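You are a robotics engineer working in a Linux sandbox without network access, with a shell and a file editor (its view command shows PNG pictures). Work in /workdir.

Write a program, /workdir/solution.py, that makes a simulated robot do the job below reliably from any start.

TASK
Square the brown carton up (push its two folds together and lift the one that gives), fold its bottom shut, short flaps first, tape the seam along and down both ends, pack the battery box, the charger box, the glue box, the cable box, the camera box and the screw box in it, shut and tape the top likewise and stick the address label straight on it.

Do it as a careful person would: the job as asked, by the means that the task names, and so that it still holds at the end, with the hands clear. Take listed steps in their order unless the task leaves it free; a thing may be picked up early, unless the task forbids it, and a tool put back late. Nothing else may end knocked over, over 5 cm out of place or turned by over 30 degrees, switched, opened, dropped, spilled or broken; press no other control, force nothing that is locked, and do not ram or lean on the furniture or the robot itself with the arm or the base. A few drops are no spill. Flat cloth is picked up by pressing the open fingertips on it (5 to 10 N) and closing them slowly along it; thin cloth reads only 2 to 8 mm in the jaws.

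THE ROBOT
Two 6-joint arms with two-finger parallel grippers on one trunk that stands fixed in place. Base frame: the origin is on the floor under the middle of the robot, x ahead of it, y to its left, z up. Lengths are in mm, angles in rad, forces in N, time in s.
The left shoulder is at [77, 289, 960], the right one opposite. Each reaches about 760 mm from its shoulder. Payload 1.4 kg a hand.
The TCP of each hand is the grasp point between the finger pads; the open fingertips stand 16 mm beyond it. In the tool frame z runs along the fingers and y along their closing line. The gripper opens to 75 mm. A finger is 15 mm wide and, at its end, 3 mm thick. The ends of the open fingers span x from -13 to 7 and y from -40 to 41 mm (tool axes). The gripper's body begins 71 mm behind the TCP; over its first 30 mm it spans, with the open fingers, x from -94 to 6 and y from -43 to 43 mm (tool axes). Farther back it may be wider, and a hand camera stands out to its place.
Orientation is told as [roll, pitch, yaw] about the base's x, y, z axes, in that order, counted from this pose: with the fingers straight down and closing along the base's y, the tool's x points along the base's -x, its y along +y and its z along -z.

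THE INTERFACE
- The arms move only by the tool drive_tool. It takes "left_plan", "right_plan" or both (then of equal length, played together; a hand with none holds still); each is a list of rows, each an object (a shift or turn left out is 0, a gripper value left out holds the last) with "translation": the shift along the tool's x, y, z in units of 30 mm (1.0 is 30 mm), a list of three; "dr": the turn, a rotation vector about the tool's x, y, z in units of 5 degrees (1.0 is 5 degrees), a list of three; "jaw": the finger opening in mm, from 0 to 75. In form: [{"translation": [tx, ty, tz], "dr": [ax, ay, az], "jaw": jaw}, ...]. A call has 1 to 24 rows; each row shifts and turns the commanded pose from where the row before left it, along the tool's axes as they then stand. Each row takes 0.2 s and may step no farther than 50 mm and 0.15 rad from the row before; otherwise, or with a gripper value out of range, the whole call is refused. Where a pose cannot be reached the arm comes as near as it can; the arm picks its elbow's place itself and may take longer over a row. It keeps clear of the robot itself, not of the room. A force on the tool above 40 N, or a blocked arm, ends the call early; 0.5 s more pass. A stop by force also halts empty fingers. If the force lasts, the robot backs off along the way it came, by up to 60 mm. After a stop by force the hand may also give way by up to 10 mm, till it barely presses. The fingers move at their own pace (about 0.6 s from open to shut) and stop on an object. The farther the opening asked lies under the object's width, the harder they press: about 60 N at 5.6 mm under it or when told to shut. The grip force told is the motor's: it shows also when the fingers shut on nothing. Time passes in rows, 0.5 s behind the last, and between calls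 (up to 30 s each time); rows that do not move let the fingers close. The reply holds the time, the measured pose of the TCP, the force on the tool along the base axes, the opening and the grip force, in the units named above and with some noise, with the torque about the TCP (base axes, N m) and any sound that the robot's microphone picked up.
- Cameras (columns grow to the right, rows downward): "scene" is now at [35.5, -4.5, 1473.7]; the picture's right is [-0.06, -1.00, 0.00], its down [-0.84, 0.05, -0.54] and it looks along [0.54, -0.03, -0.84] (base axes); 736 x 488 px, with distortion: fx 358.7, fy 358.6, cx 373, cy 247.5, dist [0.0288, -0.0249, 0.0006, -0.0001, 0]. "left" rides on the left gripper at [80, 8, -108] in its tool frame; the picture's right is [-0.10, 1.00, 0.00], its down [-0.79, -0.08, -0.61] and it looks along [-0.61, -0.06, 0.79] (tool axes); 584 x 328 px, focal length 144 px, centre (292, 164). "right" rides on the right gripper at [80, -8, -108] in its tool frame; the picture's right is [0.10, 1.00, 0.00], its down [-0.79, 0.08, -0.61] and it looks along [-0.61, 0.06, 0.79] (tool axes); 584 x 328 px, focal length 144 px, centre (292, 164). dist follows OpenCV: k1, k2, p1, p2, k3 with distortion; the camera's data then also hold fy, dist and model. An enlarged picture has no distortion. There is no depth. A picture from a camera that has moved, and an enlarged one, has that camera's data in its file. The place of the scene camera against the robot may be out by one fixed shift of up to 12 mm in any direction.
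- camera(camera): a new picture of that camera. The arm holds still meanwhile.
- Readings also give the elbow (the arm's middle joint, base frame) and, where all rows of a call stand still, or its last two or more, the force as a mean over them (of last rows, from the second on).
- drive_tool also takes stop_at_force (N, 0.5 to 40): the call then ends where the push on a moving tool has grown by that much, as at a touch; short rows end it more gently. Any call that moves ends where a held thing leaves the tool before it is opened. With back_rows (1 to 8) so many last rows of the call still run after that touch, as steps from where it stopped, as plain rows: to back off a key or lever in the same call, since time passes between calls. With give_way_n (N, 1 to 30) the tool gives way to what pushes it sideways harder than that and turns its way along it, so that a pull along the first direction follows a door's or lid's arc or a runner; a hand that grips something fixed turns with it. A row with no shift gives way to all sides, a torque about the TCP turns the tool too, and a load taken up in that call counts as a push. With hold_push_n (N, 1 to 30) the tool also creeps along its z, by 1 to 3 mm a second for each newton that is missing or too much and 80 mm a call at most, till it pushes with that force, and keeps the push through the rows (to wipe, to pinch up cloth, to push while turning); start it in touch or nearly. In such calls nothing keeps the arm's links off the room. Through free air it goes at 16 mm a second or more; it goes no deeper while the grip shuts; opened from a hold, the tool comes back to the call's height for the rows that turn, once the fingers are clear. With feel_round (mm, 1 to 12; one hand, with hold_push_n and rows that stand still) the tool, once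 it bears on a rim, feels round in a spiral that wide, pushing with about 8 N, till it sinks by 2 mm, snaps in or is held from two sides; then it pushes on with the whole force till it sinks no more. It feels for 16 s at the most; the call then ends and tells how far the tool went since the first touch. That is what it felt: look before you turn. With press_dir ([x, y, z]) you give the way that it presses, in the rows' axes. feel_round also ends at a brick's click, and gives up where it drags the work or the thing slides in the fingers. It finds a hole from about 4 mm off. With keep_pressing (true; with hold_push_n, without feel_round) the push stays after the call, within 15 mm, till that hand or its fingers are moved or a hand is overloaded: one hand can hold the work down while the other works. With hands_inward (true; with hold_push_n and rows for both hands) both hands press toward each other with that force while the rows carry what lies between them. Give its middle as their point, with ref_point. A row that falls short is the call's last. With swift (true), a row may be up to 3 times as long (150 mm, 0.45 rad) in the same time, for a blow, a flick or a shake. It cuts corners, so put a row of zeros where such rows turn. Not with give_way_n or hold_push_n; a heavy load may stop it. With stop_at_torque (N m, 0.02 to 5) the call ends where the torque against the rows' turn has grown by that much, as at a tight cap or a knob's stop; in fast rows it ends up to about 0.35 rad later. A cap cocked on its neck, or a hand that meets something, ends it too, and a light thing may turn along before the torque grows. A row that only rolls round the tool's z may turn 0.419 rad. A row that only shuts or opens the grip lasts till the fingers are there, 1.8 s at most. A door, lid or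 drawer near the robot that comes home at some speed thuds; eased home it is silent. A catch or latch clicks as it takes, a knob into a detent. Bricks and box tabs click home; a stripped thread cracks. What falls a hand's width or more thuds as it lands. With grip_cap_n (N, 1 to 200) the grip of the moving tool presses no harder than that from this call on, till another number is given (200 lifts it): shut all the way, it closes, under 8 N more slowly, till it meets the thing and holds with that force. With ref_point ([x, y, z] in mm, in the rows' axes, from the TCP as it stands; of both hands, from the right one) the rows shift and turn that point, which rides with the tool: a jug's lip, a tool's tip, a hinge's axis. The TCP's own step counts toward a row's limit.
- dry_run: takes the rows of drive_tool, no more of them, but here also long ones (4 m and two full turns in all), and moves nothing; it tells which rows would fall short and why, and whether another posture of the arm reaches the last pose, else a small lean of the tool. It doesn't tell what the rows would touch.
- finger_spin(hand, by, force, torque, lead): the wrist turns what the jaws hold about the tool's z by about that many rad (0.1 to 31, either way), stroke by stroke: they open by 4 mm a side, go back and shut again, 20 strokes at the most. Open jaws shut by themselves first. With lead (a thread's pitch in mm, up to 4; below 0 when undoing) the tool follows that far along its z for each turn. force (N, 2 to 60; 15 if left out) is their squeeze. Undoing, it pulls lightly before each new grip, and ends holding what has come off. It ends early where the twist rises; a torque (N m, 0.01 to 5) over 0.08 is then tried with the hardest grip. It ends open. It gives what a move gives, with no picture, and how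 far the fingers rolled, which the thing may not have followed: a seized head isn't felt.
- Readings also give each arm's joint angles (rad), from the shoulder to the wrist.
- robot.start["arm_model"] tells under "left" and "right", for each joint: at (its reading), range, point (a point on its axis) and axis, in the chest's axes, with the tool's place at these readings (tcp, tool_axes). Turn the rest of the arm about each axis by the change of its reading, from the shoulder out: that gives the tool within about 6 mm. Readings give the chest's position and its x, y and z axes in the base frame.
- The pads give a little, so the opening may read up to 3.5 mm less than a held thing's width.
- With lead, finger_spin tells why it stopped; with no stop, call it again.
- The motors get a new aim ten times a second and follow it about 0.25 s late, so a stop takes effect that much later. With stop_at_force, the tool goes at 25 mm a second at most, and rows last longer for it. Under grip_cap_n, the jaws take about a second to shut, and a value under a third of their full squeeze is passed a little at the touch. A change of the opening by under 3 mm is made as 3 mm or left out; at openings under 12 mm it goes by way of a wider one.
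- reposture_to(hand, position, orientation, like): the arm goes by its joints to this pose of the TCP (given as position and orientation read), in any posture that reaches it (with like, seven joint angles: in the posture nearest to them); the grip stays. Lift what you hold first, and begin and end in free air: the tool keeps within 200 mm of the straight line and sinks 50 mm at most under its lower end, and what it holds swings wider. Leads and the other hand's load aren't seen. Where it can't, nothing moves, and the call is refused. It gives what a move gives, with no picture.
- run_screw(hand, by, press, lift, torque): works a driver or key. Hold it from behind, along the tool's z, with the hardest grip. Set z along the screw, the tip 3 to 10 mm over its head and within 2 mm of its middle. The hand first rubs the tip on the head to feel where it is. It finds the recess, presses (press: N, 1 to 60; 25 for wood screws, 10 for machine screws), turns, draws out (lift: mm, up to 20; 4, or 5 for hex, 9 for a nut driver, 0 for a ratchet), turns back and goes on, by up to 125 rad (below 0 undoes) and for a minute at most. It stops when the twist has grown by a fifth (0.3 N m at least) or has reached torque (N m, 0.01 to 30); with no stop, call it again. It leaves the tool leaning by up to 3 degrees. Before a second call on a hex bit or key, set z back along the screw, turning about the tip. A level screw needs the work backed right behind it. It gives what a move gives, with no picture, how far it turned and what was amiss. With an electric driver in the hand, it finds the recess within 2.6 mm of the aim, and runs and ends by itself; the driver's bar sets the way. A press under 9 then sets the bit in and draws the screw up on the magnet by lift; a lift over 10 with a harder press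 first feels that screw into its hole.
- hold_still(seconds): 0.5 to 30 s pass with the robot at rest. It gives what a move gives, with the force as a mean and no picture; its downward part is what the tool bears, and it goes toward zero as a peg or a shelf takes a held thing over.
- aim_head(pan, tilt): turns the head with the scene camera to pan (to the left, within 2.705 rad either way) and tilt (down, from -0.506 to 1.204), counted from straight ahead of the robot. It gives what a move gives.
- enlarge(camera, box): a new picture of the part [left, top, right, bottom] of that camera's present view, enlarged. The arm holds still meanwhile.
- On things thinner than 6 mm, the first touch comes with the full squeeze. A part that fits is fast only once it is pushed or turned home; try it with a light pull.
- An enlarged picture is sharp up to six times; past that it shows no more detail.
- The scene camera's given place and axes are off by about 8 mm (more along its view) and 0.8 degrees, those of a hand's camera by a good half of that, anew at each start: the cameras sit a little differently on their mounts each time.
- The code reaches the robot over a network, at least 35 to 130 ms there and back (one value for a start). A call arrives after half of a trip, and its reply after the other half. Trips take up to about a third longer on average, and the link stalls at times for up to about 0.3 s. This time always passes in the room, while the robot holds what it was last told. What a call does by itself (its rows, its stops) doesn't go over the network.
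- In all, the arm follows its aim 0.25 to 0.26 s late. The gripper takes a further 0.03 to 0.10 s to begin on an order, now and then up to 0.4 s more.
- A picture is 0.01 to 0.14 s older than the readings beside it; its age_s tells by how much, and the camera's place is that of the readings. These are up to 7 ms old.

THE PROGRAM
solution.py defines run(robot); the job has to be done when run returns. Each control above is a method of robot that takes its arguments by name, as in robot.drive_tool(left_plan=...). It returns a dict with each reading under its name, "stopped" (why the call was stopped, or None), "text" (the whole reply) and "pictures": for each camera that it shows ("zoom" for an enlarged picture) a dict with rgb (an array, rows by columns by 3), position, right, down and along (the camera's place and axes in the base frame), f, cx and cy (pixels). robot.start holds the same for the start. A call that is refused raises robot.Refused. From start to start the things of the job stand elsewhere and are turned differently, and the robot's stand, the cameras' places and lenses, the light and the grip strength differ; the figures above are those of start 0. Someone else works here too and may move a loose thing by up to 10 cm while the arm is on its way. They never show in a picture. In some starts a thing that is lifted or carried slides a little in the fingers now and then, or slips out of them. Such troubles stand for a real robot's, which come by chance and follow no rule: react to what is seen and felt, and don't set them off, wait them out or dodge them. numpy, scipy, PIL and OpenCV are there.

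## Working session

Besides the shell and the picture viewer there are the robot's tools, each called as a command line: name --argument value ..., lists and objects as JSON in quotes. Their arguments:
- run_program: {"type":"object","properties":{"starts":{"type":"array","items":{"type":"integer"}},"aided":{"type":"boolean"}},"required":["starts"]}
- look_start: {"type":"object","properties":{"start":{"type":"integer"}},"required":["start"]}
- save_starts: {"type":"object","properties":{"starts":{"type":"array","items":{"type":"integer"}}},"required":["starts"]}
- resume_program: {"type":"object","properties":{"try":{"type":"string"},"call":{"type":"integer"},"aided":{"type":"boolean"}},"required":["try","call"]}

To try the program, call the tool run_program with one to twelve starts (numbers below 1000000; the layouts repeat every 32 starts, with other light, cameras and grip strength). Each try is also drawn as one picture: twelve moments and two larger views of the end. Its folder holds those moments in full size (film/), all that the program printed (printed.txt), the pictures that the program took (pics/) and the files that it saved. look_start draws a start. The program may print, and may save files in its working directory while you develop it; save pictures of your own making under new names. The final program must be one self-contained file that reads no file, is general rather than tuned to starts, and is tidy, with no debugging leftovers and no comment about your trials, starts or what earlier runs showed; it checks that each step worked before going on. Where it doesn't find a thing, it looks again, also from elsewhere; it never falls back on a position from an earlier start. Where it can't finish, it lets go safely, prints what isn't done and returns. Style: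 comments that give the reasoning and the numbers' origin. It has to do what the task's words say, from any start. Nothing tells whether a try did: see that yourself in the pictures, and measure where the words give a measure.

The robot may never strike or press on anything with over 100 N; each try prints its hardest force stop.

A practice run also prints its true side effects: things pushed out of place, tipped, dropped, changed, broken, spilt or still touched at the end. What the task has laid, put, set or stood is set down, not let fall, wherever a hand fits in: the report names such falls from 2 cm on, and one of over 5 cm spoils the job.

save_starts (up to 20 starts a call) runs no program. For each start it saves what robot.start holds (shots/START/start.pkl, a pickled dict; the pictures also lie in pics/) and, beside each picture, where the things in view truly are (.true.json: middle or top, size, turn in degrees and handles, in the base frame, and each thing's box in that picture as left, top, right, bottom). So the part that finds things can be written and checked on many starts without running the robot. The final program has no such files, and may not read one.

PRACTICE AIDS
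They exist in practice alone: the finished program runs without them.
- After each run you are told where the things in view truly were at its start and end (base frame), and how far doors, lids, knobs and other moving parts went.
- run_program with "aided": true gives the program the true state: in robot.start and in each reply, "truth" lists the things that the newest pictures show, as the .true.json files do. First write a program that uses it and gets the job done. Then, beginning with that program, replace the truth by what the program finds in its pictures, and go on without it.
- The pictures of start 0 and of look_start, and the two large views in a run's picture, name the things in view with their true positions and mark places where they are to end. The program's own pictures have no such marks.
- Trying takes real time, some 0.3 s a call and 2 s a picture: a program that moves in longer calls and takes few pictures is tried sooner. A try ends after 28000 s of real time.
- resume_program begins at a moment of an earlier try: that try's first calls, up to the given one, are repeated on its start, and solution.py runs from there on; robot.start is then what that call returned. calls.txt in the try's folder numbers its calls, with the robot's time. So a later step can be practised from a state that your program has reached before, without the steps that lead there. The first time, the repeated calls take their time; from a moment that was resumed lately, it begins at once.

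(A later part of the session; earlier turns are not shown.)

run_program --starts '[1081,1082,1083,1084,1085,1086,1087,1088,1089,1090,1091,1092]'

```text
start 1081: the program ran to its end; ended at 1438 s after 812 calls; force stops 0; side effects: none; picture: runs/131_start1081/film.png
truly, at the start (base frame, mm): battery box middle [387.0, 116.0, 749.0], turned -144.0 degrees; brown carton inside top [445.0, -105.0, 828.0], turned -90.0 degrees; charger box middle [601.0, 267.0, 757.0], turned 140.0 degrees; glue box middle [444.0, 211.0, 753.0], turned -178.0 degrees; cable box middle [515.0, 85.0, 752.0], turned -2.0 degrees; camera box middle [432.0, 336.0, 751.0], turned -15.0 degrees; screw box middle [550.0, 158.0, 750.0], turned -67.0 degrees; address label middle [665.0, 150.0, 815.0], turned -90.0 degrees; brown carton front bottom flap middle [396.0, -105.0, 742.0], turned to 0.0 degrees (shut 90.0, open 0.0); brown carton left bottom flap middle [400.0, -70.0, 749.0], turned to 0.0 degrees (shut 90.0, open 0.0); brown carton back bottom flap middle [396.0, -275.0, 752.0], turned to 0.0 degrees (shut 90.0, open 0.0); brown carton left wall middle [490.0, -70.0, 749.0], turned to 2.0 degrees (shut 90.0, open 0.0); brown carton back wall middle [490.0, -275.0, 752.0], turned to 178.0 degrees (shut 90.0, open 0.0); brown carton left top flap middle [580.0, -70.0, 749.0], turned to 0.0 degrees (shut 90.0, open 0.0); brown carton front top flap middle [584.0, -105.0, 742.0], turned to 0.0 degrees (shut 90.0, open 0.0); brown carton back top flap middle [584.0, -275.0, 752.0], turned to 0.0 degrees (shut 90.0, open 0.0)
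truly, at the end (base frame, mm): brown carton middle [514.0, -12.0, 792.0], turned -44.0 degrees; address label middle [431.0, -113.0, 845.0], turned -134.0 degrees; red tape gun middle [492.0, -563.0, 769.0], turned -9.0 degrees
truly, parts that move: brown carton front bottom flap turns from 90 (shut) to 0 (open) degrees: 0 at the start, -3 to 90.5 on the way, 90 at the end; brown carton left bottom flap turns from 90 (shut) to 0 (open) degrees: 0 at the start, -0.3 to 161.9 on the way, 89.7 at the end; brown carton back bottom flap turns from 90 (shut) to 0 (open) degrees: 0 at the start, -2.7 to 90.5 on the way, 90 at the end; brown carton left wall turns from 90 (shut) to 0 (open) degrees: 2 at the start, 2 to 95.3 on the way, 88.3 at the end; brown carton back wall turns from 90 (shut) to 0 (open) degrees: 178 at the start, 45 to 178 on the way, 91.7 at the end; brown carton left top flap turns from 90 (shut) to 0 (open) degrees: 0 at the start, -1.4 to 160.7 on the way, 95.2 at the end; brown carton front top flap turns from 90 (shut) to 0 (open) degrees: 0 at the start, -1.5 to 90.4 on the way, 90.2 at the end; brown carton back top flap turns from 90 (shut) to 0 (open) degrees: 0 at the start, 0 to 90.3 on the way, 90.1 at the end
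The parcel is packed, taped and labelled.

start 1082: the program ran to its end; ended at 1358 s after 739 calls; force stops 1, the hardest at 40 N; side effects: none; picture: runs/131_start1082/film.png
truly, at the start (base frame, mm): brown carton middle [390.0, -155.0, 742.0], turned -90.0 degrees; battery box middle [256.0, 39.0, 749.0], turned 30.0 degrees; brown carton inside top [345.0, -155.0, 828.0], turned -90.0 degrees; charger box middle [313.0, 295.0, 757.0], turned 63.0 degrees; glue box middle [221.0, 191.0, 753.0], turned -89.0 degrees; cable box middle [287.0, 148.0, 752.0], turned 101.0 degrees; camera box middle [505.0, 207.0, 751.0], turned 126.0 degrees; screw box middle [414.0, 137.0, 750.0], turned -177.0 degrees; address label middle [565.0, 100.0, 815.0], turned -90.0 degrees; brown carton left bottom flap middle [300.0, -120.0, 749.0], turned to 0.0 degrees (shut 90.0, open 0.0); brown carton front bottom flap middle [296.0, -155.0, 742.0], turned to 0.0 degrees (shut 90.0, open 0.0); brown carton left wall middle [390.0, -120.0, 749.0], turned to 2.0 degrees (shut 90.0, open 0.0); brown carton left top flap middle [480.0, -120.0, 749.0], turned to 0.0 degrees (shut 90.0, open 0.0); brown carton front top flap middle [484.0, -155.0, 742.0], turned to 0.0 degrees (shut 90.0, open 0.0); brown carton back bottom flap middle [296.0, -325.0, 752.0], turned to 0.0 degrees (shut 90.0, open 0.0); brown carton back wall middle [390.0, -325.0, 752.0], turned to 178.0 degrees (shut 90.0, open 0.0)
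truly, at the end (base frame, mm): brown carton middle [481.0, -61.0, 792.0], turned -49.0 degrees; address label middle [389.0, -156.0, 845.0], turned -139.0 degrees; red tape gun middle [393.0, -617.0, 769.0], turned -3.0 degrees
truly, parts that move: brown carton left bottom flap turns from 90 (shut) to 0 (open) degrees: 0 at the start, 0 to 155.3 on the way, 89.7 at the end; brown carton front bottom flap turns from 90 (shut) to 0 (open) degrees: 0 at the start, -0.1 to 90.4 on the way, 90 at the end; brown carton left wall turns from 90 (shut) to 0 (open) degrees: 2 at the start, 2 to 92.1 on the way, 90.4 at the end; brown carton left top flap turns from 90 (shut) to 0 (open) degrees: 0 at the start, 0 to 155.5 on the way, 91.8 at the end; brown carton front top flap turns from 90 (shut) to 0 (open) degrees: 0 at the start, -0.2 to 90.4 on the way, 90.3 at the end; brown carton back bottom flap turns from 90 (shut) to 0 (open) degrees: 0 at the start, 0 to 90.5 on the way, 90 at the end; brown carton back wall turns from 90 (shut) to 0 (open) degrees: 178 at the start, 45 to 178 on the way, 89.6 at the end; brown carton back top flap turns from 90 (shut) to 0 (open) degrees: 0 at the start, 0 to 90.4 on the way, 90.2 at the end
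make room: a move was cut short (stopped in row 5 (left hand): the held thing left the tool; the commanded pose is now the measured one)
the battery has slipped out
square the carton up: a move was cut short (stopped in row 3 (left hand): the force on the tool passed its limit at 40 N (the readings are from after the stop); the commanded pose is now the measured one)
The parcel is packed, taped and labelled.

start 1083: the program ran to its end; ended at 1321 s after 734 calls; force stops 0; side effects: none; picture: runs/131_start1083/film.png
truly, at the start (base frame, mm): battery box middle [307.0, 142.0, 749.0], turned 89.0 degrees; brown carton inside top [360.0, -121.0, 828.0], turned -77.0 degrees; charger box middle [429.0, 88.0, 757.0], turned -25.0 degrees; glue box middle [388.0, 211.0, 753.0], turned 76.0 degrees; cable box middle [511.0, 286.0, 752.0], turned 159.0 degrees; camera box middle [324.0, 370.0, 751.0], turned 158.0 degrees; screw box middle [587.0, -37.0, 750.0], turned 19.0 degrees; address label middle [565.0, 150.0, 815.0], turned -90.0 degrees; brown carton left bottom flap middle [308.0, -97.0, 749.0], turned to 0.0 degrees (shut 90.0, open 0.0); brown carton front bottom flap middle [312.0, -132.0, 742.0], turned to 0.0 degrees (shut 90.0, open 0.0); brown carton left wall middle [396.0, -77.0, 749.0], turned to 2.0 degrees (shut 90.0, open 0.0); brown carton back bottom flap middle [351.0, -298.0, 752.0], turned to 0.0 degrees (shut 90.0, open 0.0); brown carton back wall middle [442.0, -277.0, 752.0], turned to 178.0 degrees (shut 90.0, open 0.0); brown carton left top flap middle [483.0, -57.0, 749.0], turned to 0.0 degrees (shut 90.0, open 0.0); brown carton front top flap middle [495.0, -90.0, 742.0], turned to 0.0 degrees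 (shut 90.0, open 0.0); brown carton back top flap middle [533.0, -255.0, 752.0], turned to 0.0 degrees (shut 90.0, open 0.0)
truly, at the end (base frame, mm): brown carton middle [482.0, -28.0, 792.0], turned -47.0 degrees; address label middle [391.0, -124.0, 845.0], turned -137.0 degrees; red tape gun middle [441.0, -618.0, 769.0], turned -6.0 degrees
truly, parts that move: brown carton left bottom flap turns from 90 (shut) to 0 (open) degrees: 0 at the start, 0 to 156.8 on the way, 89.7 at the end; brown carton front bottom flap turns from 90 (shut) to 0 (open) degrees: 0 at the start, -0.1 to 90.4 on the way, 90 at the end; brown carton left wall turns from 90 (shut) to 0 (open) degrees: 2 at the start, 2 to 93.6 on the way, 91.6 at the end; brown carton back bottom flap turns from 90 (shut) to 0 (open) degrees: 0 at the start, 0 to 90.4 on the way, 90 at the end; brown carton back wall turns from 90 (shut) to 0 (open) degrees: 178 at the start, 45 to 178 on the way, 88.4 at the end; brown carton left top flap turns from 90 (shut) to 0 (open) degrees: 0 at the start, 0 to 155.8 on the way, 92.2 at the end; brown carton front top flap turns from 90 (shut) to 0 (open) degrees: 0 at the start, 0 to 90.3 on the way, 90.2 at the end; brown carton back top flap turns from 90 (shut) to 0 (open) degrees: 0 at the start, -0.3 to 90.4 on the way, 90.2 at the end
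The parcel is packed, taped and labelled.

start 1084: the program ran to its end; ended at 1504 s after 836 calls; force stops 0; side effects: none; picture: runs/131_start1084/film.png
truly, at the start (base frame, mm): brown carton middle [440.0, -105.0, 742.0], turned -90.0 degrees; battery box middle [359.0, 137.0, 749.0], turned -175.0 degrees; brown carton inside top [395.0, -105.0, 828.0], turned -90.0 degrees; charger box middle [634.0, 0.0, 757.0], turned -127.0 degrees; glue box middle [317.0, 244.0, 753.0], turned 180.0 degrees; cable box middle [511.0, 201.0, 752.0], turned 155.0 degrees; camera box middle [464.0, 308.0, 751.0], turned 115.0 degrees; screw box middle [334.0, 314.0, 750.0], turned -146.0 degrees; address label middle [615.0, 150.0, 815.0], turned -90.0 degrees; brown carton left bottom flap middle [350.0, -70.0, 749.0], turned to 0.0 degrees (shut 90.0, open 0.0); brown carton front bottom flap middle [346.0, -105.0, 742.0], turned to 0.0 degrees (shut 90.0, open 0.0); brown carton left wall middle [440.0, -70.0, 749.0], turned to 2.0 degrees (shut 90.0, open 0.0); brown carton back bottom flap middle [346.0, -275.0, 752.0], turned to 0.0 degrees (shut 90.0, open 0.0); brown carton left top flap middle [530.0, -70.0, 749.0], turned to 0.0 degrees (shut 90.0, open 0.0); brown carton front top flap middle [534.0, -105.0, 742.0], turned to 0.0 degrees (shut 90.0, open 0.0); brown carton back wall middle [440.0, -275.0, 752.0], turned to 178.0 degrees (shut 90.0, open 0.0)
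truly, at the end (base frame, mm): brown carton middle [507.0, -32.0, 792.0], turned -44.0 degrees; address label middle [419.0, -131.0, 845.0], turned -133.0 degrees; red tape gun middle [441.0, -564.0, 769.0], turned -9.0 degrees
truly, parts that move: brown carton left bottom flap turns from 90 (shut) to 0 (open) degrees: 0 at the start, -0.2 to 161.3 on the way, 89.7 at the end; brown carton front bottom flap turns from 90 (shut) to 0 (open) degrees: 0 at the start, -0.5 to 90.3 on the way, 90 at the end; brown carton left wall turns from 90 (shut) to 0 (open) degrees: 2 at the start, 2 to 93 on the way, 92 at the end; brown carton back bottom flap turns from 90 (shut) to 0 (open) degrees: 0 at the start, 0 to 90.5 on the way, 90 at the end; brown carton left top flap turns from 90 (shut) to 0 (open) degrees: 0 at the start, -0.6 to 148.3 on the way, 90 at the end; brown carton front top flap turns from 90 (shut) to 0 (open) degrees: 0 at the start, -1.5 to 90.3 on the way, 90.2 at the end; brown carton back wall turns from 90 (shut) to 0 (open) degrees: 178 at the start, 45 to 178 on the way, 88 at the end; brown carton back top flap turns from 90 (shut) to 0 (open) degrees: 0 at the start, -0.3 to 90.3 on the way, 90.1 at the end
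square the carton up: the right fold did not give
The parcel is packed, taped and labelled.

start 1085: the program ran to its end; ended at 1334 s after 750 calls; force stops 0; side effects: none; picture: runs/131_start1085/film.png
truly, at the start (base frame, mm): battery box middle [277.0, 181.0, 749.0], turned 154.0 degrees; brown carton inside top [405.0, -115.0, 828.0], turned -126.0 degrees; charger box middle [266.0, 331.0, 757.0], turned 54.0 degrees; glue box middle [481.0, 118.0, 753.0], turned -2.0 degrees; cable box middle [423.0, 299.0, 752.0], turned -15.0 degrees; camera box middle [430.0, 206.0, 751.0], turned -176.0 degrees; screw box middle [323.0, 86.0, 750.0], turned -94.0 degrees; address label middle [596.0, 83.0, 815.0], turned -84.0 degrees; brown carton front bottom flap middle [366.0, -86.0, 742.0], turned to 0.0 degrees (shut 90.0, open 0.0); brown carton left bottom flap middle [389.0, -60.0, 749.0], turned to 0.0 degrees (shut 90.0, open 0.0); brown carton back bottom flap middle [266.0, -224.0, 752.0], turned to 0.0 degrees (shut 90.0, open 0.0); brown carton right bottom flap middle [249.0, -255.0, 745.0], turned to -0.0 degrees (shut 90.0, open 0.0); brown carton left wall middle [462.0, -113.0, 749.0], turned to 2.0 degrees (shut 90.0, open 0.0); brown carton back wall middle [342.0, -279.0, 752.0], turned to 178.0 degrees (shut 90.0, open 0.0); label feeder middle [622.0, 86.0, 777.0], turned -84.0 degrees; brown carton left top flap middle [535.0, -166.0, 749.0], turned to 0.0 degrees (shut 90.0, open 0.0)
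truly, at the end (base frame, mm): brown carton middle [500.0, -42.0, 792.0], turned -46.0 degrees; address label middle [415.0, -141.0, 845.0], turned -136.0 degrees; red tape gun middle [477.0, -612.0, 769.0], turned 4.0 degrees
truly, parts that move: brown carton front bottom flap turns from 90 (shut) to 0 (open) degrees: 0 at the start, -0.6 to 90.4 on the way, 90 at the end; brown carton left bottom flap turns from 90 (shut) to 0 (open) degrees: 0 at the start, -0.2 to 155.8 on the way, 89.7 at the end; brown carton back bottom flap turns from 90 (shut) to 0 (open) degrees: 0 at the start, -1.2 to 90.4 on the way, 90 at the end; brown carton right bottom flap turns from 90 (shut) to 0 (open) degrees: -0 at the start, -0 to 152.2 on the way, 89.7 at the end; brown carton left wall turns from 90 (shut) to 0 (open) degrees: 2 at the start, 2 to 93 on the way, 89.3 at the end; brown carton back wall turns from 90 (shut) to 0 (open) degrees: 178 at the start, 45 to 178 on the way, 90.7 at the end; brown carton left top flap turns from 90 (shut) to 0 (open) degrees: 0 at the start, -1.5 to 139.3 on the way, 89.9 at the end; brown carton front top flap turns from 90 (shut) to 0 (open) degrees: 0 at the start, -1.5 to 90.3 on the way, 90.2 at the end
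The parcel is packed, taped and labelled.

start 1086: the program ran to its end; ended at 1321 s after 724 calls; force stops 0; side effects: none; picture: runs/131_start1086/film.png
truly, at the start (base frame, mm): brown carton middle [390.0, -105.0, 742.0], turned -90.0 degrees; battery box middle [304.0, 70.0, 749.0], turned 155.0 degrees; brown carton inside top [345.0, -105.0, 828.0], turned -90.0 degrees; charger box middle [273.0, 309.0, 757.0], turned 111.0 degrees; glue box middle [516.0, 278.0, 753.0], turned 138.0 degrees; cable box middle [560.0, -31.0, 752.0], turned 93.0 degrees; camera box middle [395.0, 165.0, 751.0], turned 3.0 degrees; screw box middle [375.0, 315.0, 750.0], turned -161.0 degrees; address label middle [565.0, 150.0, 815.0], turned -90.0 degrees; brown carton left bottom flap middle [300.0, -70.0, 749.0], turned to 0.0 degrees (shut 90.0, open 0.0); brown carton front bottom flap middle [296.0, -105.0, 742.0], turned to 0.0 degrees (shut 90.0, open 0.0); brown carton left wall middle [390.0, -70.0, 749.0], turned to 2.0 degrees (shut 90.0, open 0.0); label feeder middle [591.0, 150.0, 777.0], turned -90.0 degrees; brown carton back bottom flap middle [296.0, -275.0, 752.0], turned to 0.0 degrees (shut 90.0, open 0.0); brown carton left top flap middle [480.0, -70.0, 749.0], turned to 0.0 degrees (shut 90.0, open 0.0); brown carton front top flap middle [484.0, -105.0, 742.0], turned to 0.0 degrees (shut 90.0, open 0.0)
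truly, at the end (base frame, mm): brown carton middle [507.0, -40.0, 792.0], turned -46.0 degrees; address label middle [422.0, -136.0, 845.0], turned -135.0 degrees; red tape gun middle [394.0, -568.0, 769.0], turned -4.0 degrees
truly, parts that move: brown carton left bottom flap turns from 90 (shut) to 0 (open) degrees: 0 at the start, 0 to 156.3 on the way, 89.7 at the end; brown carton front bottom flap turns from 90 (shut) to 0 (open) degrees: 0 at the start, -0.1 to 90.5 on the way, 90 at the end; brown carton left wall turns from 90 (shut) to 0 (open) degrees: 2 at the start, 2 to 92.9 on the way, 89.2 at the end; brown carton back bottom flap turns from 90 (shut) to 0 (open) degrees: 0 at the start, 0 to 90.4 on the way, 90 at the end; brown carton left top flap turns from 90 (shut) to 0 (open) degrees: 0 at the start, 0 to 154 on the way, 91.1 at the end; brown carton front top flap turns from 90 (shut) to 0 (open) degrees: 0 at the start, -0.9 to 90.3 on the way, 90.3 at the end; brown carton back wall turns from 90 (shut) to 0 (open) degrees: 178 at the start, 45 to 178 on the way, 90.8 at the end; brown carton back top flap turns from 90 (shut) to 0 (open) degrees: 0 at the start, 0 to 90.3 on the way, 90.1 at the end
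stick the label on: the label has stayed on its feeder
The parcel is packed, taped and labelled.

start 1087: the program ran to its end; ended at 1379 s after 772 calls; force stops 0; side effects: none; picture: runs/131_start1087/film.png
truly, at the start (base frame, mm): brown carton middle [416.0, -159.0, 742.0], turned -84.0 degrees; battery box middle [328.0, 129.0, 749.0], turned -31.0 degrees; brown carton inside top [372.0, -164.0, 828.0], turned -84.0 degrees; charger box middle [671.0, 226.0, 757.0], turned -136.0 degrees; glue box middle [369.0, 299.0, 753.0], turned -85.0 degrees; cable box middle [423.0, 5.0, 752.0], turned 3.0 degrees; camera box middle [554.0, 219.0, 751.0], turned 177.0 degrees; screw box middle [463.0, 127.0, 750.0], turned -125.0 degrees; address label middle [615.0, 100.0, 815.0], turned -90.0 degrees; brown carton left bottom flap middle [323.0, -133.0, 749.0], turned to 0.0 degrees (shut 90.0, open 0.0); brown carton front bottom flap middle [323.0, -169.0, 742.0], turned to 0.0 degrees (shut 90.0, open 0.0); brown carton left wall middle [413.0, -124.0, 749.0], turned to 2.0 degrees (shut 90.0, open 0.0); brown carton back bottom flap middle [340.0, -338.0, 752.0], turned to 0.0 degrees (shut 90.0, open 0.0); brown carton back wall middle [433.0, -328.0, 752.0], turned to 178.0 degrees (shut 90.0, open 0.0); brown carton left top flap middle [502.0, -116.0, 749.0], turned to 0.0 degrees (shut 90.0, open 0.0); brown carton front top flap middle [509.0, -150.0, 742.0], turned to 0.0 degrees (shut 90.0, open 0.0)
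truly, at the end (base frame, mm): brown carton middle [524.0, -57.0, 792.0], turned -49.0 degrees; address label middle [426.0, -147.0, 845.0], turned -136.0 degrees; red tape gun middle [483.0, -567.0, 769.0], turned 13.0 degrees
truly, parts that move: brown carton left bottom flap turns from 90 (shut) to 0 (open) degrees: 0 at the start, 0 to 156.3 on the way, 89.7 at the end; brown carton front bottom flap turns from 90 (shut) to 0 (open) degrees: 0 at the start, -0.1 to 90.4 on the way, 90 at the end; brown carton left wall turns from 90 (shut) to 0 (open) degrees: 2 at the start, 2 to 93 on the way, 87.7 at the end; brown carton back bottom flap turns from 90 (shut) to 0 (open) degrees: 0 at the start, 0 to 90.4 on the way, 90 at the end; brown carton back wall turns from 90 (shut) to 0 (open) degrees: 178 at the start, 45 to 178 on the way, 92.3 at the end; brown carton left top flap turns from 90 (shut) to 0 (open) degrees: 0 at the start, 0 to 163.1 on the way, 96.5 at the end; brown carton front top flap turns from 90 (shut) to 0 (open) degrees: 0 at the start, -1.5 to 90.4 on the way, 90.3 at the end; brown carton back top flap turns from 90 (shut) to 0 (open) degrees: 0 at the start, 0 to 90.3 on the way, 90.1 at the end
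The parcel is packed, taped and labelled.

start 1088: the program ran to its end; ended at 1523 s after 873 calls; force stops 0; side effects: none; picture: runs/131_start1088/film.png
truly, at the start (base frame, mm): battery box middle [346.0, 21.0, 749.0], turned -77.0 degrees; brown carton inside top [457.0, -125.0, 828.0], turned -102.0 degrees; charger box middle [384.0, 131.0, 757.0], turned -24.0 degrees; glue box middle [626.0, 223.0, 753.0], turned -175.0 degrees; cable box middle [577.0, 56.0, 752.0], turned -111.0 degrees; camera box middle [453.0, 259.0, 751.0], turned 21.0 degrees; screw box middle [490.0, 65.0, 750.0], turned -156.0 degrees; address label middle [674.0, 62.0, 815.0], turned -78.0 degrees; brown carton back bottom flap middle [375.0, -282.0, 752.0], turned to 0.0 degrees (shut 90.0, open 0.0); brown carton front bottom flap middle [409.0, -115.0, 742.0], turned to 0.0 degrees (shut 90.0, open 0.0); brown carton left bottom flap middle [420.0, -82.0, 749.0], turned to 0.0 degrees (shut 90.0, open 0.0); brown carton back wall middle [467.0, -301.0, 752.0], turned to 178.0 degrees (shut 90.0, open 0.0); brown carton left wall middle [508.0, -100.0, 749.0], turned to 2.0 degrees (shut 90.0, open 0.0); brown carton back top flap middle [559.0, -320.0, 752.0], turned to 0.0 degrees (shut 90.0, open 0.0); brown carton front top flap middle [593.0, -153.0, 742.0], turned to 0.0 degrees (shut 90.0, open 0.0); brown carton left top flap middle [596.0, -118.0, 749.0], turned to 0.0 degrees (shut 90.0, open 0.0)
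truly, at the end (base frame, mm): brown carton middle [482.0, -55.0, 792.0], turned -45.0 degrees; address label middle [398.0, -157.0, 845.0], turned -134.0 degrees
truly, parts that move: brown carton back bottom flap turns from 90 (shut) to 0 (open) degrees: 0 at the start, 0 to 90.4 on the way, 90 at the end; brown carton front bottom flap turns from 90 (shut) to 0 (open) degrees: 0 at the start, -0.1 to 90.4 on the way, 90 at the end; brown carton left bottom flap turns from 90 (shut) to 0 (open) degrees: 0 at the start, -0.5 to 152.7 on the way, 89.7 at the end; brown carton back wall turns from 90 (shut) to 0 (open) degrees: 178 at the start, 45 to 178 on the way, 90.9 at the end; brown carton left wall turns from 90 (shut) to 0 (open) degrees: 2 at the start, 2 to 94.4 on the way, 89.1 at the end; brown carton back top flap turns from 90 (shut) to 0 (open) degrees: 0 at the start, -0.6 to 90.4 on the way, 90.1 at the end; brown carton front top flap turns from 90 (shut) to 0 (open) degrees: 0 at the start, -1.4 to 90.4 on the way, 90.2 at the end; brown carton left top flap turns from 90 (shut) to 0 (open) degrees: 0 at the start, 0 to 157.6 on the way, 93.1 at the end
make room: a move was cut short (stopped in row 1 (right hand): the held thing left the tool; the commanded pose is now the measured one)
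the gun has slipped out
pack the screw box: a move was cut short (stopped in row 5 (left hand): the held thing left the tool; the commanded pose is now the measured one)
the screw has slipped out
tape the top: a move was cut short (stopped in row 15 (right hand): the held thing left the tool; the commanded pose is now the measured one)
the gun has slipped out
The parcel is packed, taped and labelled.

start 1089: the program ran to its end; ended at 1442 s after 811 calls; force stops 0; side effects: none; picture: runs/131_start1089/film.png
truly, at the start (base frame, mm): brown carton middle [491.0, -140.0, 742.0], turned -61.0 degrees; battery box middle [402.0, 78.0, 749.0], turned 52.0 degrees; brown carton inside top [452.0, -162.0, 828.0], turned -61.0 degrees; charger box middle [456.0, 178.0, 757.0], turned 19.0 degrees; glue box middle [615.0, 360.0, 753.0], turned -123.0 degrees; cable box middle [556.0, 81.0, 752.0], turned 32.0 degrees; camera box middle [611.0, 178.0, 751.0], turned -4.0 degrees; screw box middle [400.0, 266.0, 750.0], turned 7.0 degrees; address label middle [737.0, 103.0, 815.0], turned -84.0 degrees; brown carton left bottom flap middle [395.0, -153.0, 749.0], turned to 0.0 degrees (shut 90.0, open 0.0); brown carton front bottom flap middle [408.0, -185.0, 742.0], turned to 0.0 degrees (shut 90.0, open 0.0); brown carton left wall middle [474.0, -109.0, 749.0], turned to 2.0 degrees (shut 90.0, open 0.0); brown carton back bottom flap middle [490.0, -334.0, 752.0], turned to 0.0 degrees (shut 90.0, open 0.0); brown carton left top flap middle [552.0, -66.0, 749.0], turned to 0.0 degrees (shut 90.0, open 0.0); brown carton front top flap middle [573.0, -95.0, 742.0], turned to 0.0 degrees (shut 90.0, open 0.0); brown carton back wall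 middle [573.0, -289.0, 752.0], turned to 178.0 degrees (shut 90.0, open 0.0)
truly, at the end (base frame, mm): brown carton middle [497.0, -40.0, 792.0], turned -47.0 degrees; address label middle [408.0, -136.0, 845.0], turned -137.0 degrees
truly, parts that move: brown carton left bottom flap turns from 90 (shut) to 0 (open) degrees: 0 at the start, 0 to 153.1 on the way, 89.7 at the end; brown carton front bottom flap turns from 90 (shut) to 0 (open) degrees: 0 at the start, -0.1 to 90.3 on the way, 90 at the end; brown carton left wall turns from 90 (shut) to 0 (open) degrees: 2 at the start, 2 to 93.5 on the way, 87.7 at the end; brown carton back bottom flap turns from 90 (shut) to 0 (open) degrees: 0 at the start, 0 to 90.3 on the way, 90 at the end; brown carton left top flap turns from 90 (shut) to 0 (open) degrees: 0 at the start, -1.3 to 157.8 on the way, 93.3 at the end; brown carton front top flap turns from 90 (shut) to 0 (open) degrees: 0 at the start, -1.5 to 90.3 on the way, 90.2 at the end; brown carton back wall turns from 90 (shut) to 0 (open) degrees: 178 at the start, 45 to 178 on the way, 92.3 at the end; brown carton back top flap turns from 90 (shut) to 0 (open) degrees: 0 at the start, 0 to 90.3 on the way, 90.1 at the end
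The parcel is packed, taped and labelled.

start 1090: the program ran to its end; ended at 1316 s after 733 calls; force stops 0; side effects: none; picture: runs/131_start1090/film.png
truly, at the start (base frame, mm): battery box middle [432.0, 261.0, 749.0], turned 111.0 degrees; brown carton inside top [435.0, -143.0, 828.0], turned -66.0 degrees; charger box middle [516.0, 243.0, 757.0], turned 87.0 degrees; glue box middle [568.0, 404.0, 753.0], turned 29.0 degrees; cable box middle [544.0, 83.0, 752.0], turned 165.0 degrees; camera box middle [444.0, 128.0, 751.0], turned -150.0 degrees; screw box middle [595.0, 165.0, 750.0], turned -164.0 degrees; address label middle [755.0, 221.0, 815.0], turned -92.0 degrees; brown carton left bottom flap middle [379.0, -129.0, 749.0], turned to 0.0 degrees (shut 90.0, open 0.0); brown carton front bottom flap middle [390.0, -163.0, 742.0], turned to 0.0 degrees (shut 90.0, open 0.0); brown carton left wall middle [461.0, -93.0, 749.0], turned to 2.0 degrees (shut 90.0, open 0.0); brown carton left top flap middle [544.0, -57.0, 749.0], turned to 0.0 degrees (shut 90.0, open 0.0); brown carton back bottom flap middle [458.0, -319.0, 752.0], turned to 0.0 degrees (shut 90.0, open 0.0); brown carton back wall middle [544.0, -281.0, 752.0], turned to 178.0 degrees (shut 90.0, open 0.0)
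truly, at the end (base frame, mm): brown carton middle [491.0, -35.0, 792.0], turned -43.0 degrees; address label middle [410.0, -133.0, 845.0], turned -133.0 degrees
truly, parts that move: brown carton left bottom flap turns from 90 (shut) to 0 (open) degrees: 0 at the start, 0 to 159.3 on the way, 89.7 at the end; brown carton front bottom flap turns from 90 (shut) to 0 (open) degrees: 0 at the start, -0.1 to 90.6 on the way, 90 at the end; brown carton left wall turns from 90 (shut) to 0 (open) degrees: 2 at the start, 2 to 93.6 on the way, 91.4 at the end; brown carton left top flap turns from 90 (shut) to 0 (open) degrees: 0 at the start, 0 to 157.8 on the way, 93.5 at the end; brown carton back bottom flap turns from 90 (shut) to 0 (open) degrees: 0 at the start, 0 to 90.5 on the way, 90 at the end; brown carton back wall turns from 90 (shut) to 0 (open) degrees: 178 at the start, 45 to 178 on the way, 88.6 at the end; brown carton front top flap turns from 90 (shut) to 0 (open) degrees: 0 at the start, -1.3 to 90.3 on the way, 90.3 at the end; brown carton back top flap turns from 90 (shut) to 0 (open) degrees: 0 at the start, 0 to 90.4 on the way, 90.2 at the end
The parcel is packed, taped and labelled.

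start 1091: the program ran to its end; ended at 1285 s after 731 calls; force stops 0; side effects: none; picture: runs/131_start1091/film.png
truly, at the start (base frame, mm): brown carton middle [395.0, -235.0, 742.0], turned -99.0 degrees; battery box middle [333.0, 6.0, 749.0], turned 125.0 degrees; brown carton inside top [351.0, -228.0, 828.0], turned -99.0 degrees; charger box middle [369.0, 258.0, 757.0], turned -5.0 degrees; glue box middle [356.0, 138.0, 753.0], turned 102.0 degrees; cable box middle [473.0, -13.0, 752.0], turned 27.0 degrees; camera box middle [446.0, 67.0, 751.0], turned 4.0 degrees; screw box middle [578.0, 196.0, 750.0], turned 90.0 degrees; address label middle [645.0, 44.0, 815.0], turned -113.0 degrees; brown carton left wall middle [401.0, -201.0, 749.0], turned to 2.0 degrees (shut 90.0, open 0.0); brown carton left bottom flap middle [312.0, -186.0, 749.0], turned to 0.0 degrees (shut 90.0, open 0.0); brown carton front bottom flap middle [303.0, -220.0, 742.0], turned to 0.0 degrees (shut 90.0, open 0.0); brown carton left top flap middle [490.0, -216.0, 749.0], turned to 0.0 degrees (shut 90.0, open 0.0); brown carton front top flap middle [488.0, -251.0, 742.0], turned to 0.0 degrees (shut 90.0, open 0.0); brown carton back wall middle [368.0, -403.0, 752.0], turned to 178.0 degrees (shut 90.0, open 0.0); brown carton back bottom flap middle [275.0, -388.0, 752.0], turned to 0.0 degrees (shut 90.0, open 0.0)
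truly, at the end (base frame, mm): brown carton middle [512.0, -47.0, 792.0], turned -46.0 degrees; address label middle [424.0, -144.0, 845.0], turned -136.0 degrees; red tape gun middle [462.0, -660.0, 769.0], turned 10.0 degrees
truly, parts that move: brown carton left wall turns from 90 (shut) to 0 (open) degrees: 2 at the start, 2 to 93 on the way, 91.7 at the end; brown carton left bottom flap turns from 90 (shut) to 0 (open) degrees: 0 at the start, -0.3 to 157.2 on the way, 89.7 at the end; brown carton front bottom flap turns from 90 (shut) to 0 (open) degrees: 0 at the start, -0.1 to 90.4 on the way, 90 at the end; brown carton left top flap turns from 90 (shut) to 0 (open) degrees: 0 at the start, 0 to 150.3 on the way, 90 at the end; brown carton front top flap turns from 90 (shut) to 0 (open) degrees: 0 at the start, -1.5 to 90.3 on the way, 90.2 at the end; brown carton back wall turns from 90 (shut) to 0 (open) degrees: 178 at the start, 45 to 178 on the way, 88.3 at the end; brown carton back bottom flap turns from 90 (shut) to 0 (open) degrees: 0 at the start, 0 to 90.4 on the way, 90 at the end; brown carton back top flap turns from 90 (shut) to 0 (open) degrees: 0 at the start, 0 to 90.3 on the way, 90.1 at the end
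The parcel is packed, taped and labelled.

start 1092: the program ran to its end; ended at 1540 s after 835 calls; force stops 0; side effects: none; picture: runs/131_start1092/film.png
truly, at the start (base frame, mm): battery box middle [385.0, -65.0, 749.0], turned 2.0 degrees; brown carton inside top [484.0, -221.0, 828.0], turned -90.0 degrees; charger box middle [469.0, -19.0, 757.0], turned 85.0 degrees; glue box middle [373.0, 155.0, 753.0], turned 14.0 degrees; cable box middle [545.0, -24.0, 752.0], turned 69.0 degrees; camera box middle [480.0, 163.0, 751.0], turned -36.0 degrees; screw box middle [622.0, 127.0, 750.0], turned 40.0 degrees; address label middle [665.0, 0.0, 815.0], turned -90.0 degrees; brown carton left bottom flap middle [439.0, -186.0, 749.0], turned to 0.0 degrees (shut 90.0, open 0.0); brown carton front bottom flap middle [435.0, -221.0, 742.0], turned to 0.0 degrees (shut 90.0, open 0.0); brown carton back bottom flap middle [435.0, -391.0, 752.0], turned to 0.0 degrees (shut 90.0, open 0.0); brown carton left wall middle [529.0, -186.0, 749.0], turned to 2.0 degrees (shut 90.0, open 0.0); brown carton back wall middle [528.0, -391.0, 752.0], turned to 178.0 degrees (shut 90.0, open 0.0); brown carton left top flap middle [619.0, -186.0, 749.0], turned to 0.0 degrees (shut 90.0, open 0.0)
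truly, at the end (base frame, mm): brown carton middle [456.0, -50.0, 792.0], turned -43.0 degrees; address label middle [375.0, -158.0, 845.0], turned -132.0 degrees; brown carton back wall middle [336.0, -175.0, 792.0], turned to 88.6 degrees (shut 90.0, open 0.0)
truly, parts that move: brown carton left bottom flap turns from 90 (shut) to 0 (open) degrees: 0 at the start, -1.1 to 159 on the way, 89.7 at the end; brown carton front bottom flap turns from 90 (shut) to 0 (open) degrees: 0 at the start, -0.1 to 90.4 on the way, 90 at the end; brown carton back bottom flap turns from 90 (shut) to 0 (open) degrees: 0 at the start, 0 to 90.5 on the way, 90 at the end; brown carton left wall turns from 90 (shut) to 0 (open) degrees: 2 at the start, 2 to 92.8 on the way, 91.4 at the end; brown carton back wall turns from 90 (shut) to 0 (open) degrees: 178 at the start, 45 to 178 on the way, 88.6 at the end; brown carton left top flap turns from 90 (shut) to 0 (open) degrees: 0 at the start, 0 to 154 on the way, 91 at the end; brown carton front top flap turns from 90 (shut) to 0 (open) degrees: 0 at the start, -1.5 to 90.3 on the way, 90.2 at the end; brown carton back top flap turns from 90 (shut) to 0 (open) degrees: 0 at the start, 0 to 90.3 on the way, 90 at the end
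The parcel is packed, taped and labelled.
```

```bash
cd /workdir && ls runs/131_start1081/ runs/131_start1081/film | tr '\n' ' '; grep -n 'passed its limit' -B14 -A6 runs/131_start1082/log.txt | cut -c1-190 | head -50
```

```text
runs/131_start1081/: calls.txt film film.png log.txt pics printed.txt rec.pkl solution.py  runs/131_start1081/film: 00_0s.png 01_54s.png 02_84s.png 03_139s.png 04_226s.png 05_350s.png 06_474s.png 07_663s.png 08_818s.png 09_1011s.png 10_1188s.png 11_1438s.png 215-[166  294]   m1 l:[ 316 -178  746] lag[ 0  0 -1] P[0 0 0] w0 
216-[167  295]   m4 l:[ 320 -178  742] lag[ 0  0 -1] P[0 0 0] w0 
217-[168  297]   m4 l:[ 320 -177  739] lag[ 0 -1  2] P[  2   0 -10] w0 LEAD79/0.11 
218-[169  299]  m9 r:[ 373 -480  771] lag[-1  1  0] P[0 0 0] w0 
219-[170  300]  m2 r:[ 372 -479  751] lag[ 0 -1  0] P[0 0 0] w0 
220-[171  302]  m4 r:[ 370 -478  737] lag[ 2 -1  2] P[ 0  0 -3] w0 
221-[172  305]  m14 r:[ 373 -461  738] lag[ 0  3 -1] P[ 1  4 -3] w0 
222-[173  307]  m6 r:[ 380 -459  760] lag[-2  4 -2] P[0 2 3] w0 
223-[174  311]  m16 r:[ 396 -425  831] lag[-9 14 -1] P[0 1 1] w0 
224-[175  311]  FIT carton 1.00 [175] [ 455.2 -171.6   -5.3   35.1    0.     0.     0.     0.     0.     0.     0.     0.     0. ] | true 
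225-[176  314]  m11 r:[ 400 -369  870] lag[-6  3 -1] P[0 1 1] w0 
226-[177  317]  m13 r:[ 410 -304  886] lag[1 0 2] P[0 1 0] w0 
227-[178  323]  m24 r:[ 426 -190  841] lag[  5  14 -16] P[ 0  0 -1] w0 
228-[181  326]  m3 r:[ 431 -183  841] lag[0 0 0] P[0 0 0] w0 
229:[181  326]  EXC square_once Failed('a move was cut short (stopped in row 3 (left hand): the force on the tool passed its limit at 40 N (the readings are from after the stop); the command
230-[181  326] > back_off
231-[182  327]  m3 l:[ 329 -176  743] lag[0 0 0] P[0 0 0] w0 r:[ 431 -182  841] lag[0 0 0] P[0 0 0] w0 
232-[183  329]  m6 l:[ 310 -164  805] lag[0 1 2] P[0 0 0] w0 
233-[184  330]  m6 r:[ 418 -204  900] lag[1 2 2] P[0 0 0] w0 
234-[185  337] m24 l:[ 322  443 1058] lag[-170  100  -74] P[0 0 0] w0 
235-[186  340] m13 l:[152 543 984] lag[-1 -1  0] P[0 0 0] w0 
```

View /workdir/runs/131_start1088/film.png

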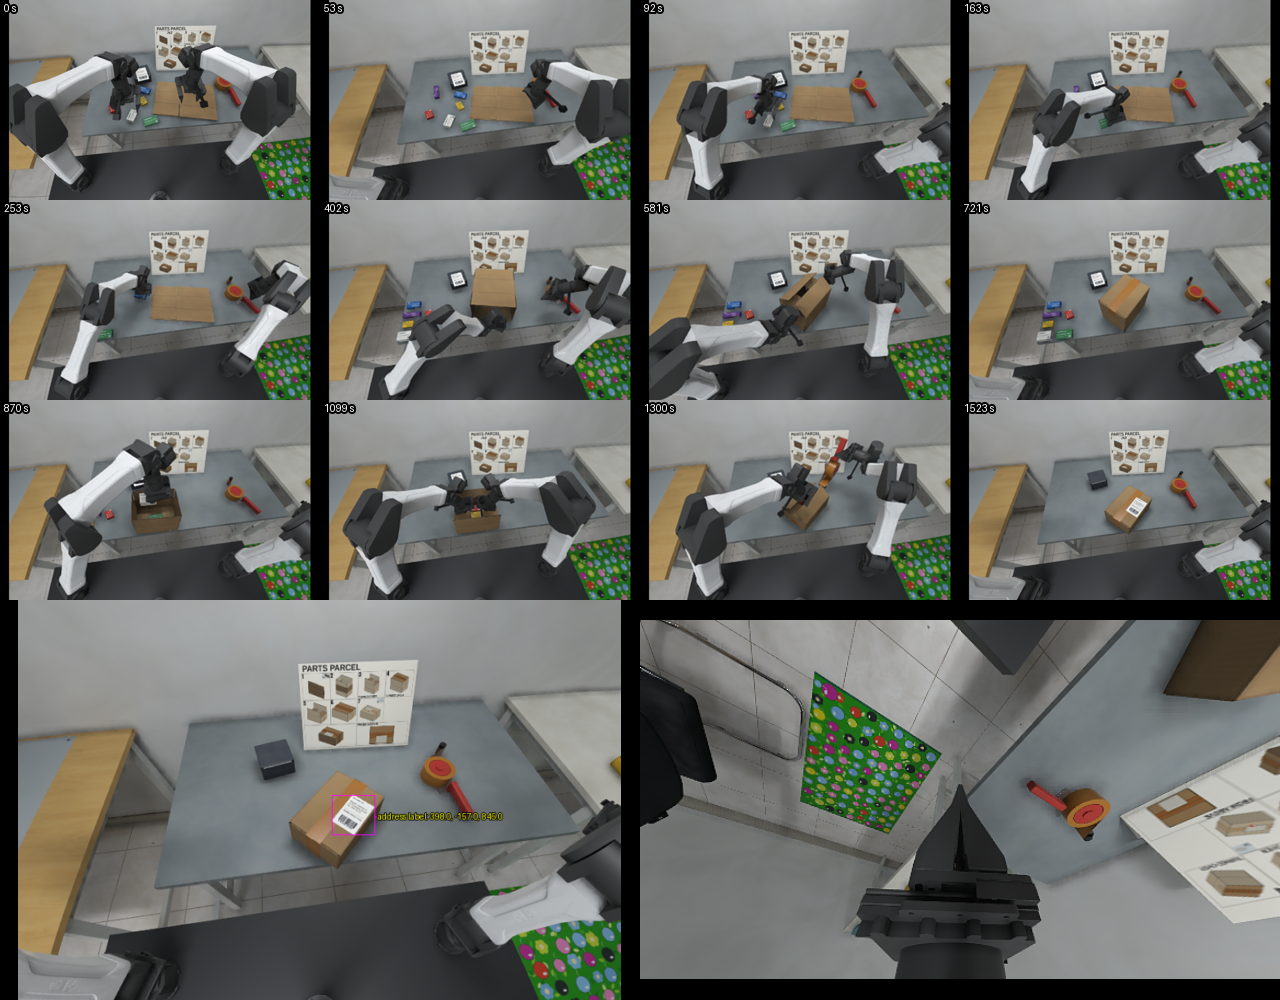

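```bash
cd /workdir && sed -n 232,376p src/job.py; sed -n 176,184p runs/131_start1082/calls.txt | cut -c1-250
```

```text
    def see_lying(self):
        """Look at the carton on its long wall. Once its walls have been raised, their angle is measured too."""
        self.scene.rest()
        if self.carton[WALLS] != FLAT:
            self.check_carton(*(self.supposing(WALLS, walls) for walls in (55, 20, 5)))
        elif not self.scene.locate("carton", [self.scene.look_closer("carton")], play=40):
            self.scene.find("carton")
            self.scene.turn_right_way_round(self.scene.look_closer("carton"))

    def slide_flat(self, end):
        """Two fingertips press on the carton, 4 N each, and take it along. If it stands askew, they flatten it first."""
        arms, start, walls = self.arms, self.carton[:3], self.carton[WALLS]
        across, blocks = turn(Z, -(start[2] + wrap(end[2] - start[2]) / 2)) @ Y, self.scene.blocks("carton")

        def poses(hand, option):
            spot = vec(0, -HALF_WIDE, TABLE + 2 * CARD) + SIDE[hand] * option[0] * across
            way = [local(flat_between(start, end, t), *spot) for t in np.linspace(0, 1, 5)]
            facing = heading(way[2] - SHOULDER[hand])
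            return [tip_at(point, leaning(facing, option[1], 0, 60 * SIDE[hand])) for point in way]

        def rating(hand, option):
            return min(self.scene.room(hand, pose, blocks, (0, 0, -4)) for pose in poses(hand, option)[::2])

        def above(hand, angle, height):
            """Over the upper layer's spot while the walls have this angle."""
            return shifted(ways[hand][0], turn(Z, start[2]) @ vec(0, 1 - cos(angle), sin(angle)) * 2 * HALF_WIDE + height * Z)

        spreads = (150, 110) if abs(across[1]) > 0.8 and walls < 10 else (110,)
        ways = both(lambda hand: poses(hand, best_of(itertools.product(spreads, (15, 30, 45, 0, 55)), functools.partial(rating, hand))[0]))
        for hand in HANDS:
            self.scene.go(hand, above(hand, walls, 30), jaw=0)
        arms.follow(both(lambda hand: [above(hand, angle, 12) for angle in (*np.arange(walls, FLAT, -10), 0)]), step=12)
        arms.together(lambda hand: ways[hand][0], lambda hand: -4 * Z, step=4)
        slip = both(lambda hand: (arms.spot(hand) - arms.spot(hand, ways[hand][0])) * (1, 1, 0))
        arms.follow(both(lambda hand: [shifted(pose, slip[hand]) for pose in ways[hand][1:]]), step=8)
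        for _ in range(2):
            # Friction holds the soft arms back: they go on by what they lack.
            lack = both(lambda hand: (arms.spot(hand, ways[hand][-1]) + slip[hand] - arms.spot(hand)) * (1, 1, 0))
            arms.together(lambda hand: shifted(arms.goal(hand), 0.8 * lack[hand]), step=6)
        arms.together(lambda hand: shifted(arms.goal(hand), -arms.lag(hand) * (1, 1, 0)))
        # Walls that have been up before spring back to about 7 degrees.
        self.expect([0, 1, 2, WALLS], (*end, min(walls, 7)))
        arms.together(lambda hand: shifted(arms.goal(hand), (29 + 3 * self.carton[WALLS]) * Z), lambda hand: 0 * Z, step=9)

    def lay_ready(self):
        """Drag the flat carton to the squaring place, 30 degrees at most at a time."""
        stops = self.plan.drag_route(self.carton[:3]) if distance(self.carton, self.plan.squaring) > 12 else []
        for stop in stops:
            beyond = np.zeros(3)
            for _ in range(8):
                if distance(self.carton, stop) < (12 if stop is stops[-1] else 25):
                    break
                aim = flat_between(self.carton, stop, 30 / max(30, abs(wrap(stop[2] - self.carton[2]))))
                self.slide_flat(aim + beyond)
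                self.see_lying()
                # The arms bend more than their readings tell: the next drag allows for most of what this one fell short.
                short = aim - self.carton[:3]
                beyond = np.clip(0.7 * (beyond + vec(*short[:2], wrap(short[2]))), (-12, -12, -3), (12, 12, 3))
            else:
                raise Failed("the flat carton does not follow the fingers")

    # ---- squaring up

    def hold_ledge(self):
        """The lower layer's flap juts 4 mm beyond the upper one's, with a gap between them: the left fingertip feels
        for the table, goes into that gap and holds the lower layer down."""
        arms, scene = self.arms, self.scene
        arms.arm["left"].point = TIP_CORNER
        scene.go("left", ledge_pose(self.carton, -150, TABLE + 30), jaw=0, but=["carton"] if self.carton[WALLS] < 10 else ())
        if not scene.locate("carton", [scene.look("left")], (4, 4, 1), play=10):
            self.confirm_carton()
        place = self.carton[:3]
        arms.line("left", ledge_pose(place, -150, TABLE + 10), step=10)
        arms.settle("left")
        arms.line("left", ledge_pose(place, -150, TABLE - 5), step=2)
        table = arms.spot("left")[2]
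        # Right in against the upper layer before it presses, or it slips off the ledge; the carton yields by 4 mm.
        # A raised upper layer is no such stop, and would catch on a hand that had gone in as far.
        depth, yielded = (-125, 4) if self.carton[WALLS] < 4.5 else (-132, 0)
        for ahead in (-146, depth - yielded):
            arms.line("left", ledge_pose(place, ahead, table + 6), step=4)
            arms.settle("left", within=1, tries=3)
        arms.line("left", ledge_pose(place, depth, table + 1), step=2)
        arms.line("left", arms.goal("left"), push=turn(Z, place[2]) @ LEDGE_PUSH, rows=4)
        self.expect(slice(2), local(place, yielded, 0, 0)[:2])

    def raise_wall(self, place, angles, table, force=1.5):
        push = turn(Z, place[2]) @ vec(0, sin(angles[-1] + 30), cos(angles[-1])) * force
        self.arms.follow({"right": [lifting_pose(place, angle, table) for angle in angles]}, push={"right": push}, step=6)

    def square_once(self):
        arms, scene, table = self.arms, self.scene, TABLE + 2.5
        self.hold_ledge()
        place, walls, K = self.carton[:3], self.carton[WALLS], turn(Z, self.carton[2])
        if walls < 25:
            beside = shifted(lifting_pose(place, 0), -K @ Y * 17)
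            scene.go("right", shifted(beside, 30 * Z), jaw=0, but=["carton"])
            arms.line("right", shifted(beside, 10 * Z), step=10)
            arms.settle("right", within=2, tries=2)
            arms.line("right", shifted(beside, -3 * Z), push=-3 * Z, step=4)
            table = arms.spot("right")[2]
            # Slowly, or the fingertip sticks on the table and then jumps at the card.
            arms.line("right", tip_at(local(place, -35, -286, table), beside[1]), push=K @ vec(0, 4, -3), step=1.5)
            self.raise_wall(place, (3, 6, 10), table, 3)
            self.raise_wall(place, (15, 20, 30, 40), table)
            self.expect(WALLS, 38)
            if not scene.locate("carton", [scene.look_closer("carton")], (8, 8, 3, 10)) or self.carton[WALLS] < 20:
                self.raise_wall(place, (30, 20, 10, 3), table, 0)
                self.expect(WALLS, FLAT + 1)
                raise Failed("the right fold did not give")
            walls = 40
        else:
            walls = max(walls - 25, 20)
            scene.go("right", shifted(lifting_pose(place, walls), -K @ Y * 40), jaw=0, but=["carton"])
        for angles in np.split(np.linspace(walls, 90, 6), 2):
            self.raise_wall(place, angles, table)
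            # The creases alone hold the finger back by 20 mm at most.
            if np.linalg.norm(arms.lag("right")) > 35:
                self.raise_wall(place, np.linspace(angles[-1], 20, 4), table, 0)
                raise Failed("the walls are caught")
        # The creases spring back by a third, and less the longer they are held: so the walls go as far as they can.
        self.raise_wall(place, (105, 120, 135, 148), table)
        arms.hold(8)
        self.raise_wall(place, (135, 120, 105, 90, 75, 60), table, 0)
        arms.shift("right", K @ vec(0, -50, 20))
        arms.line("left", arms.goal("left"), push=0 * Z, rows=3)
        arms.shift("left", K @ vec(-20, 0, 35), step=10)
        self.expect(WALLS, 88)

    def square_up(self):
        for tries in itertools.count():
            self.see_lying()
            if self.carton[WALLS] > 85:
                break
            if tries == 4:
                raise Failed("the walls spring back")
            self.keep_room()
            if self.carton[WALLS] < 25 or distance(self.carton, self.plan.squaring) > 50:
                self.lay_ready()
            self.square_once()
            self.arms.arm["left"].point = TIP
        self.plan.keep_out = self.plan.keep_out_when_square

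    # ---- moving the carton

176 314.0 s drive_tool
177 317.2 s drive_tool
178 322.6 s drive_tool
179 323.9 s drive_tool
180 324.7 s reposture_to
181 325.5 s reposture_to
182 326.8 s drive_tool
183 328.6 s drive_tool
184 330.4 s drive_tool
```

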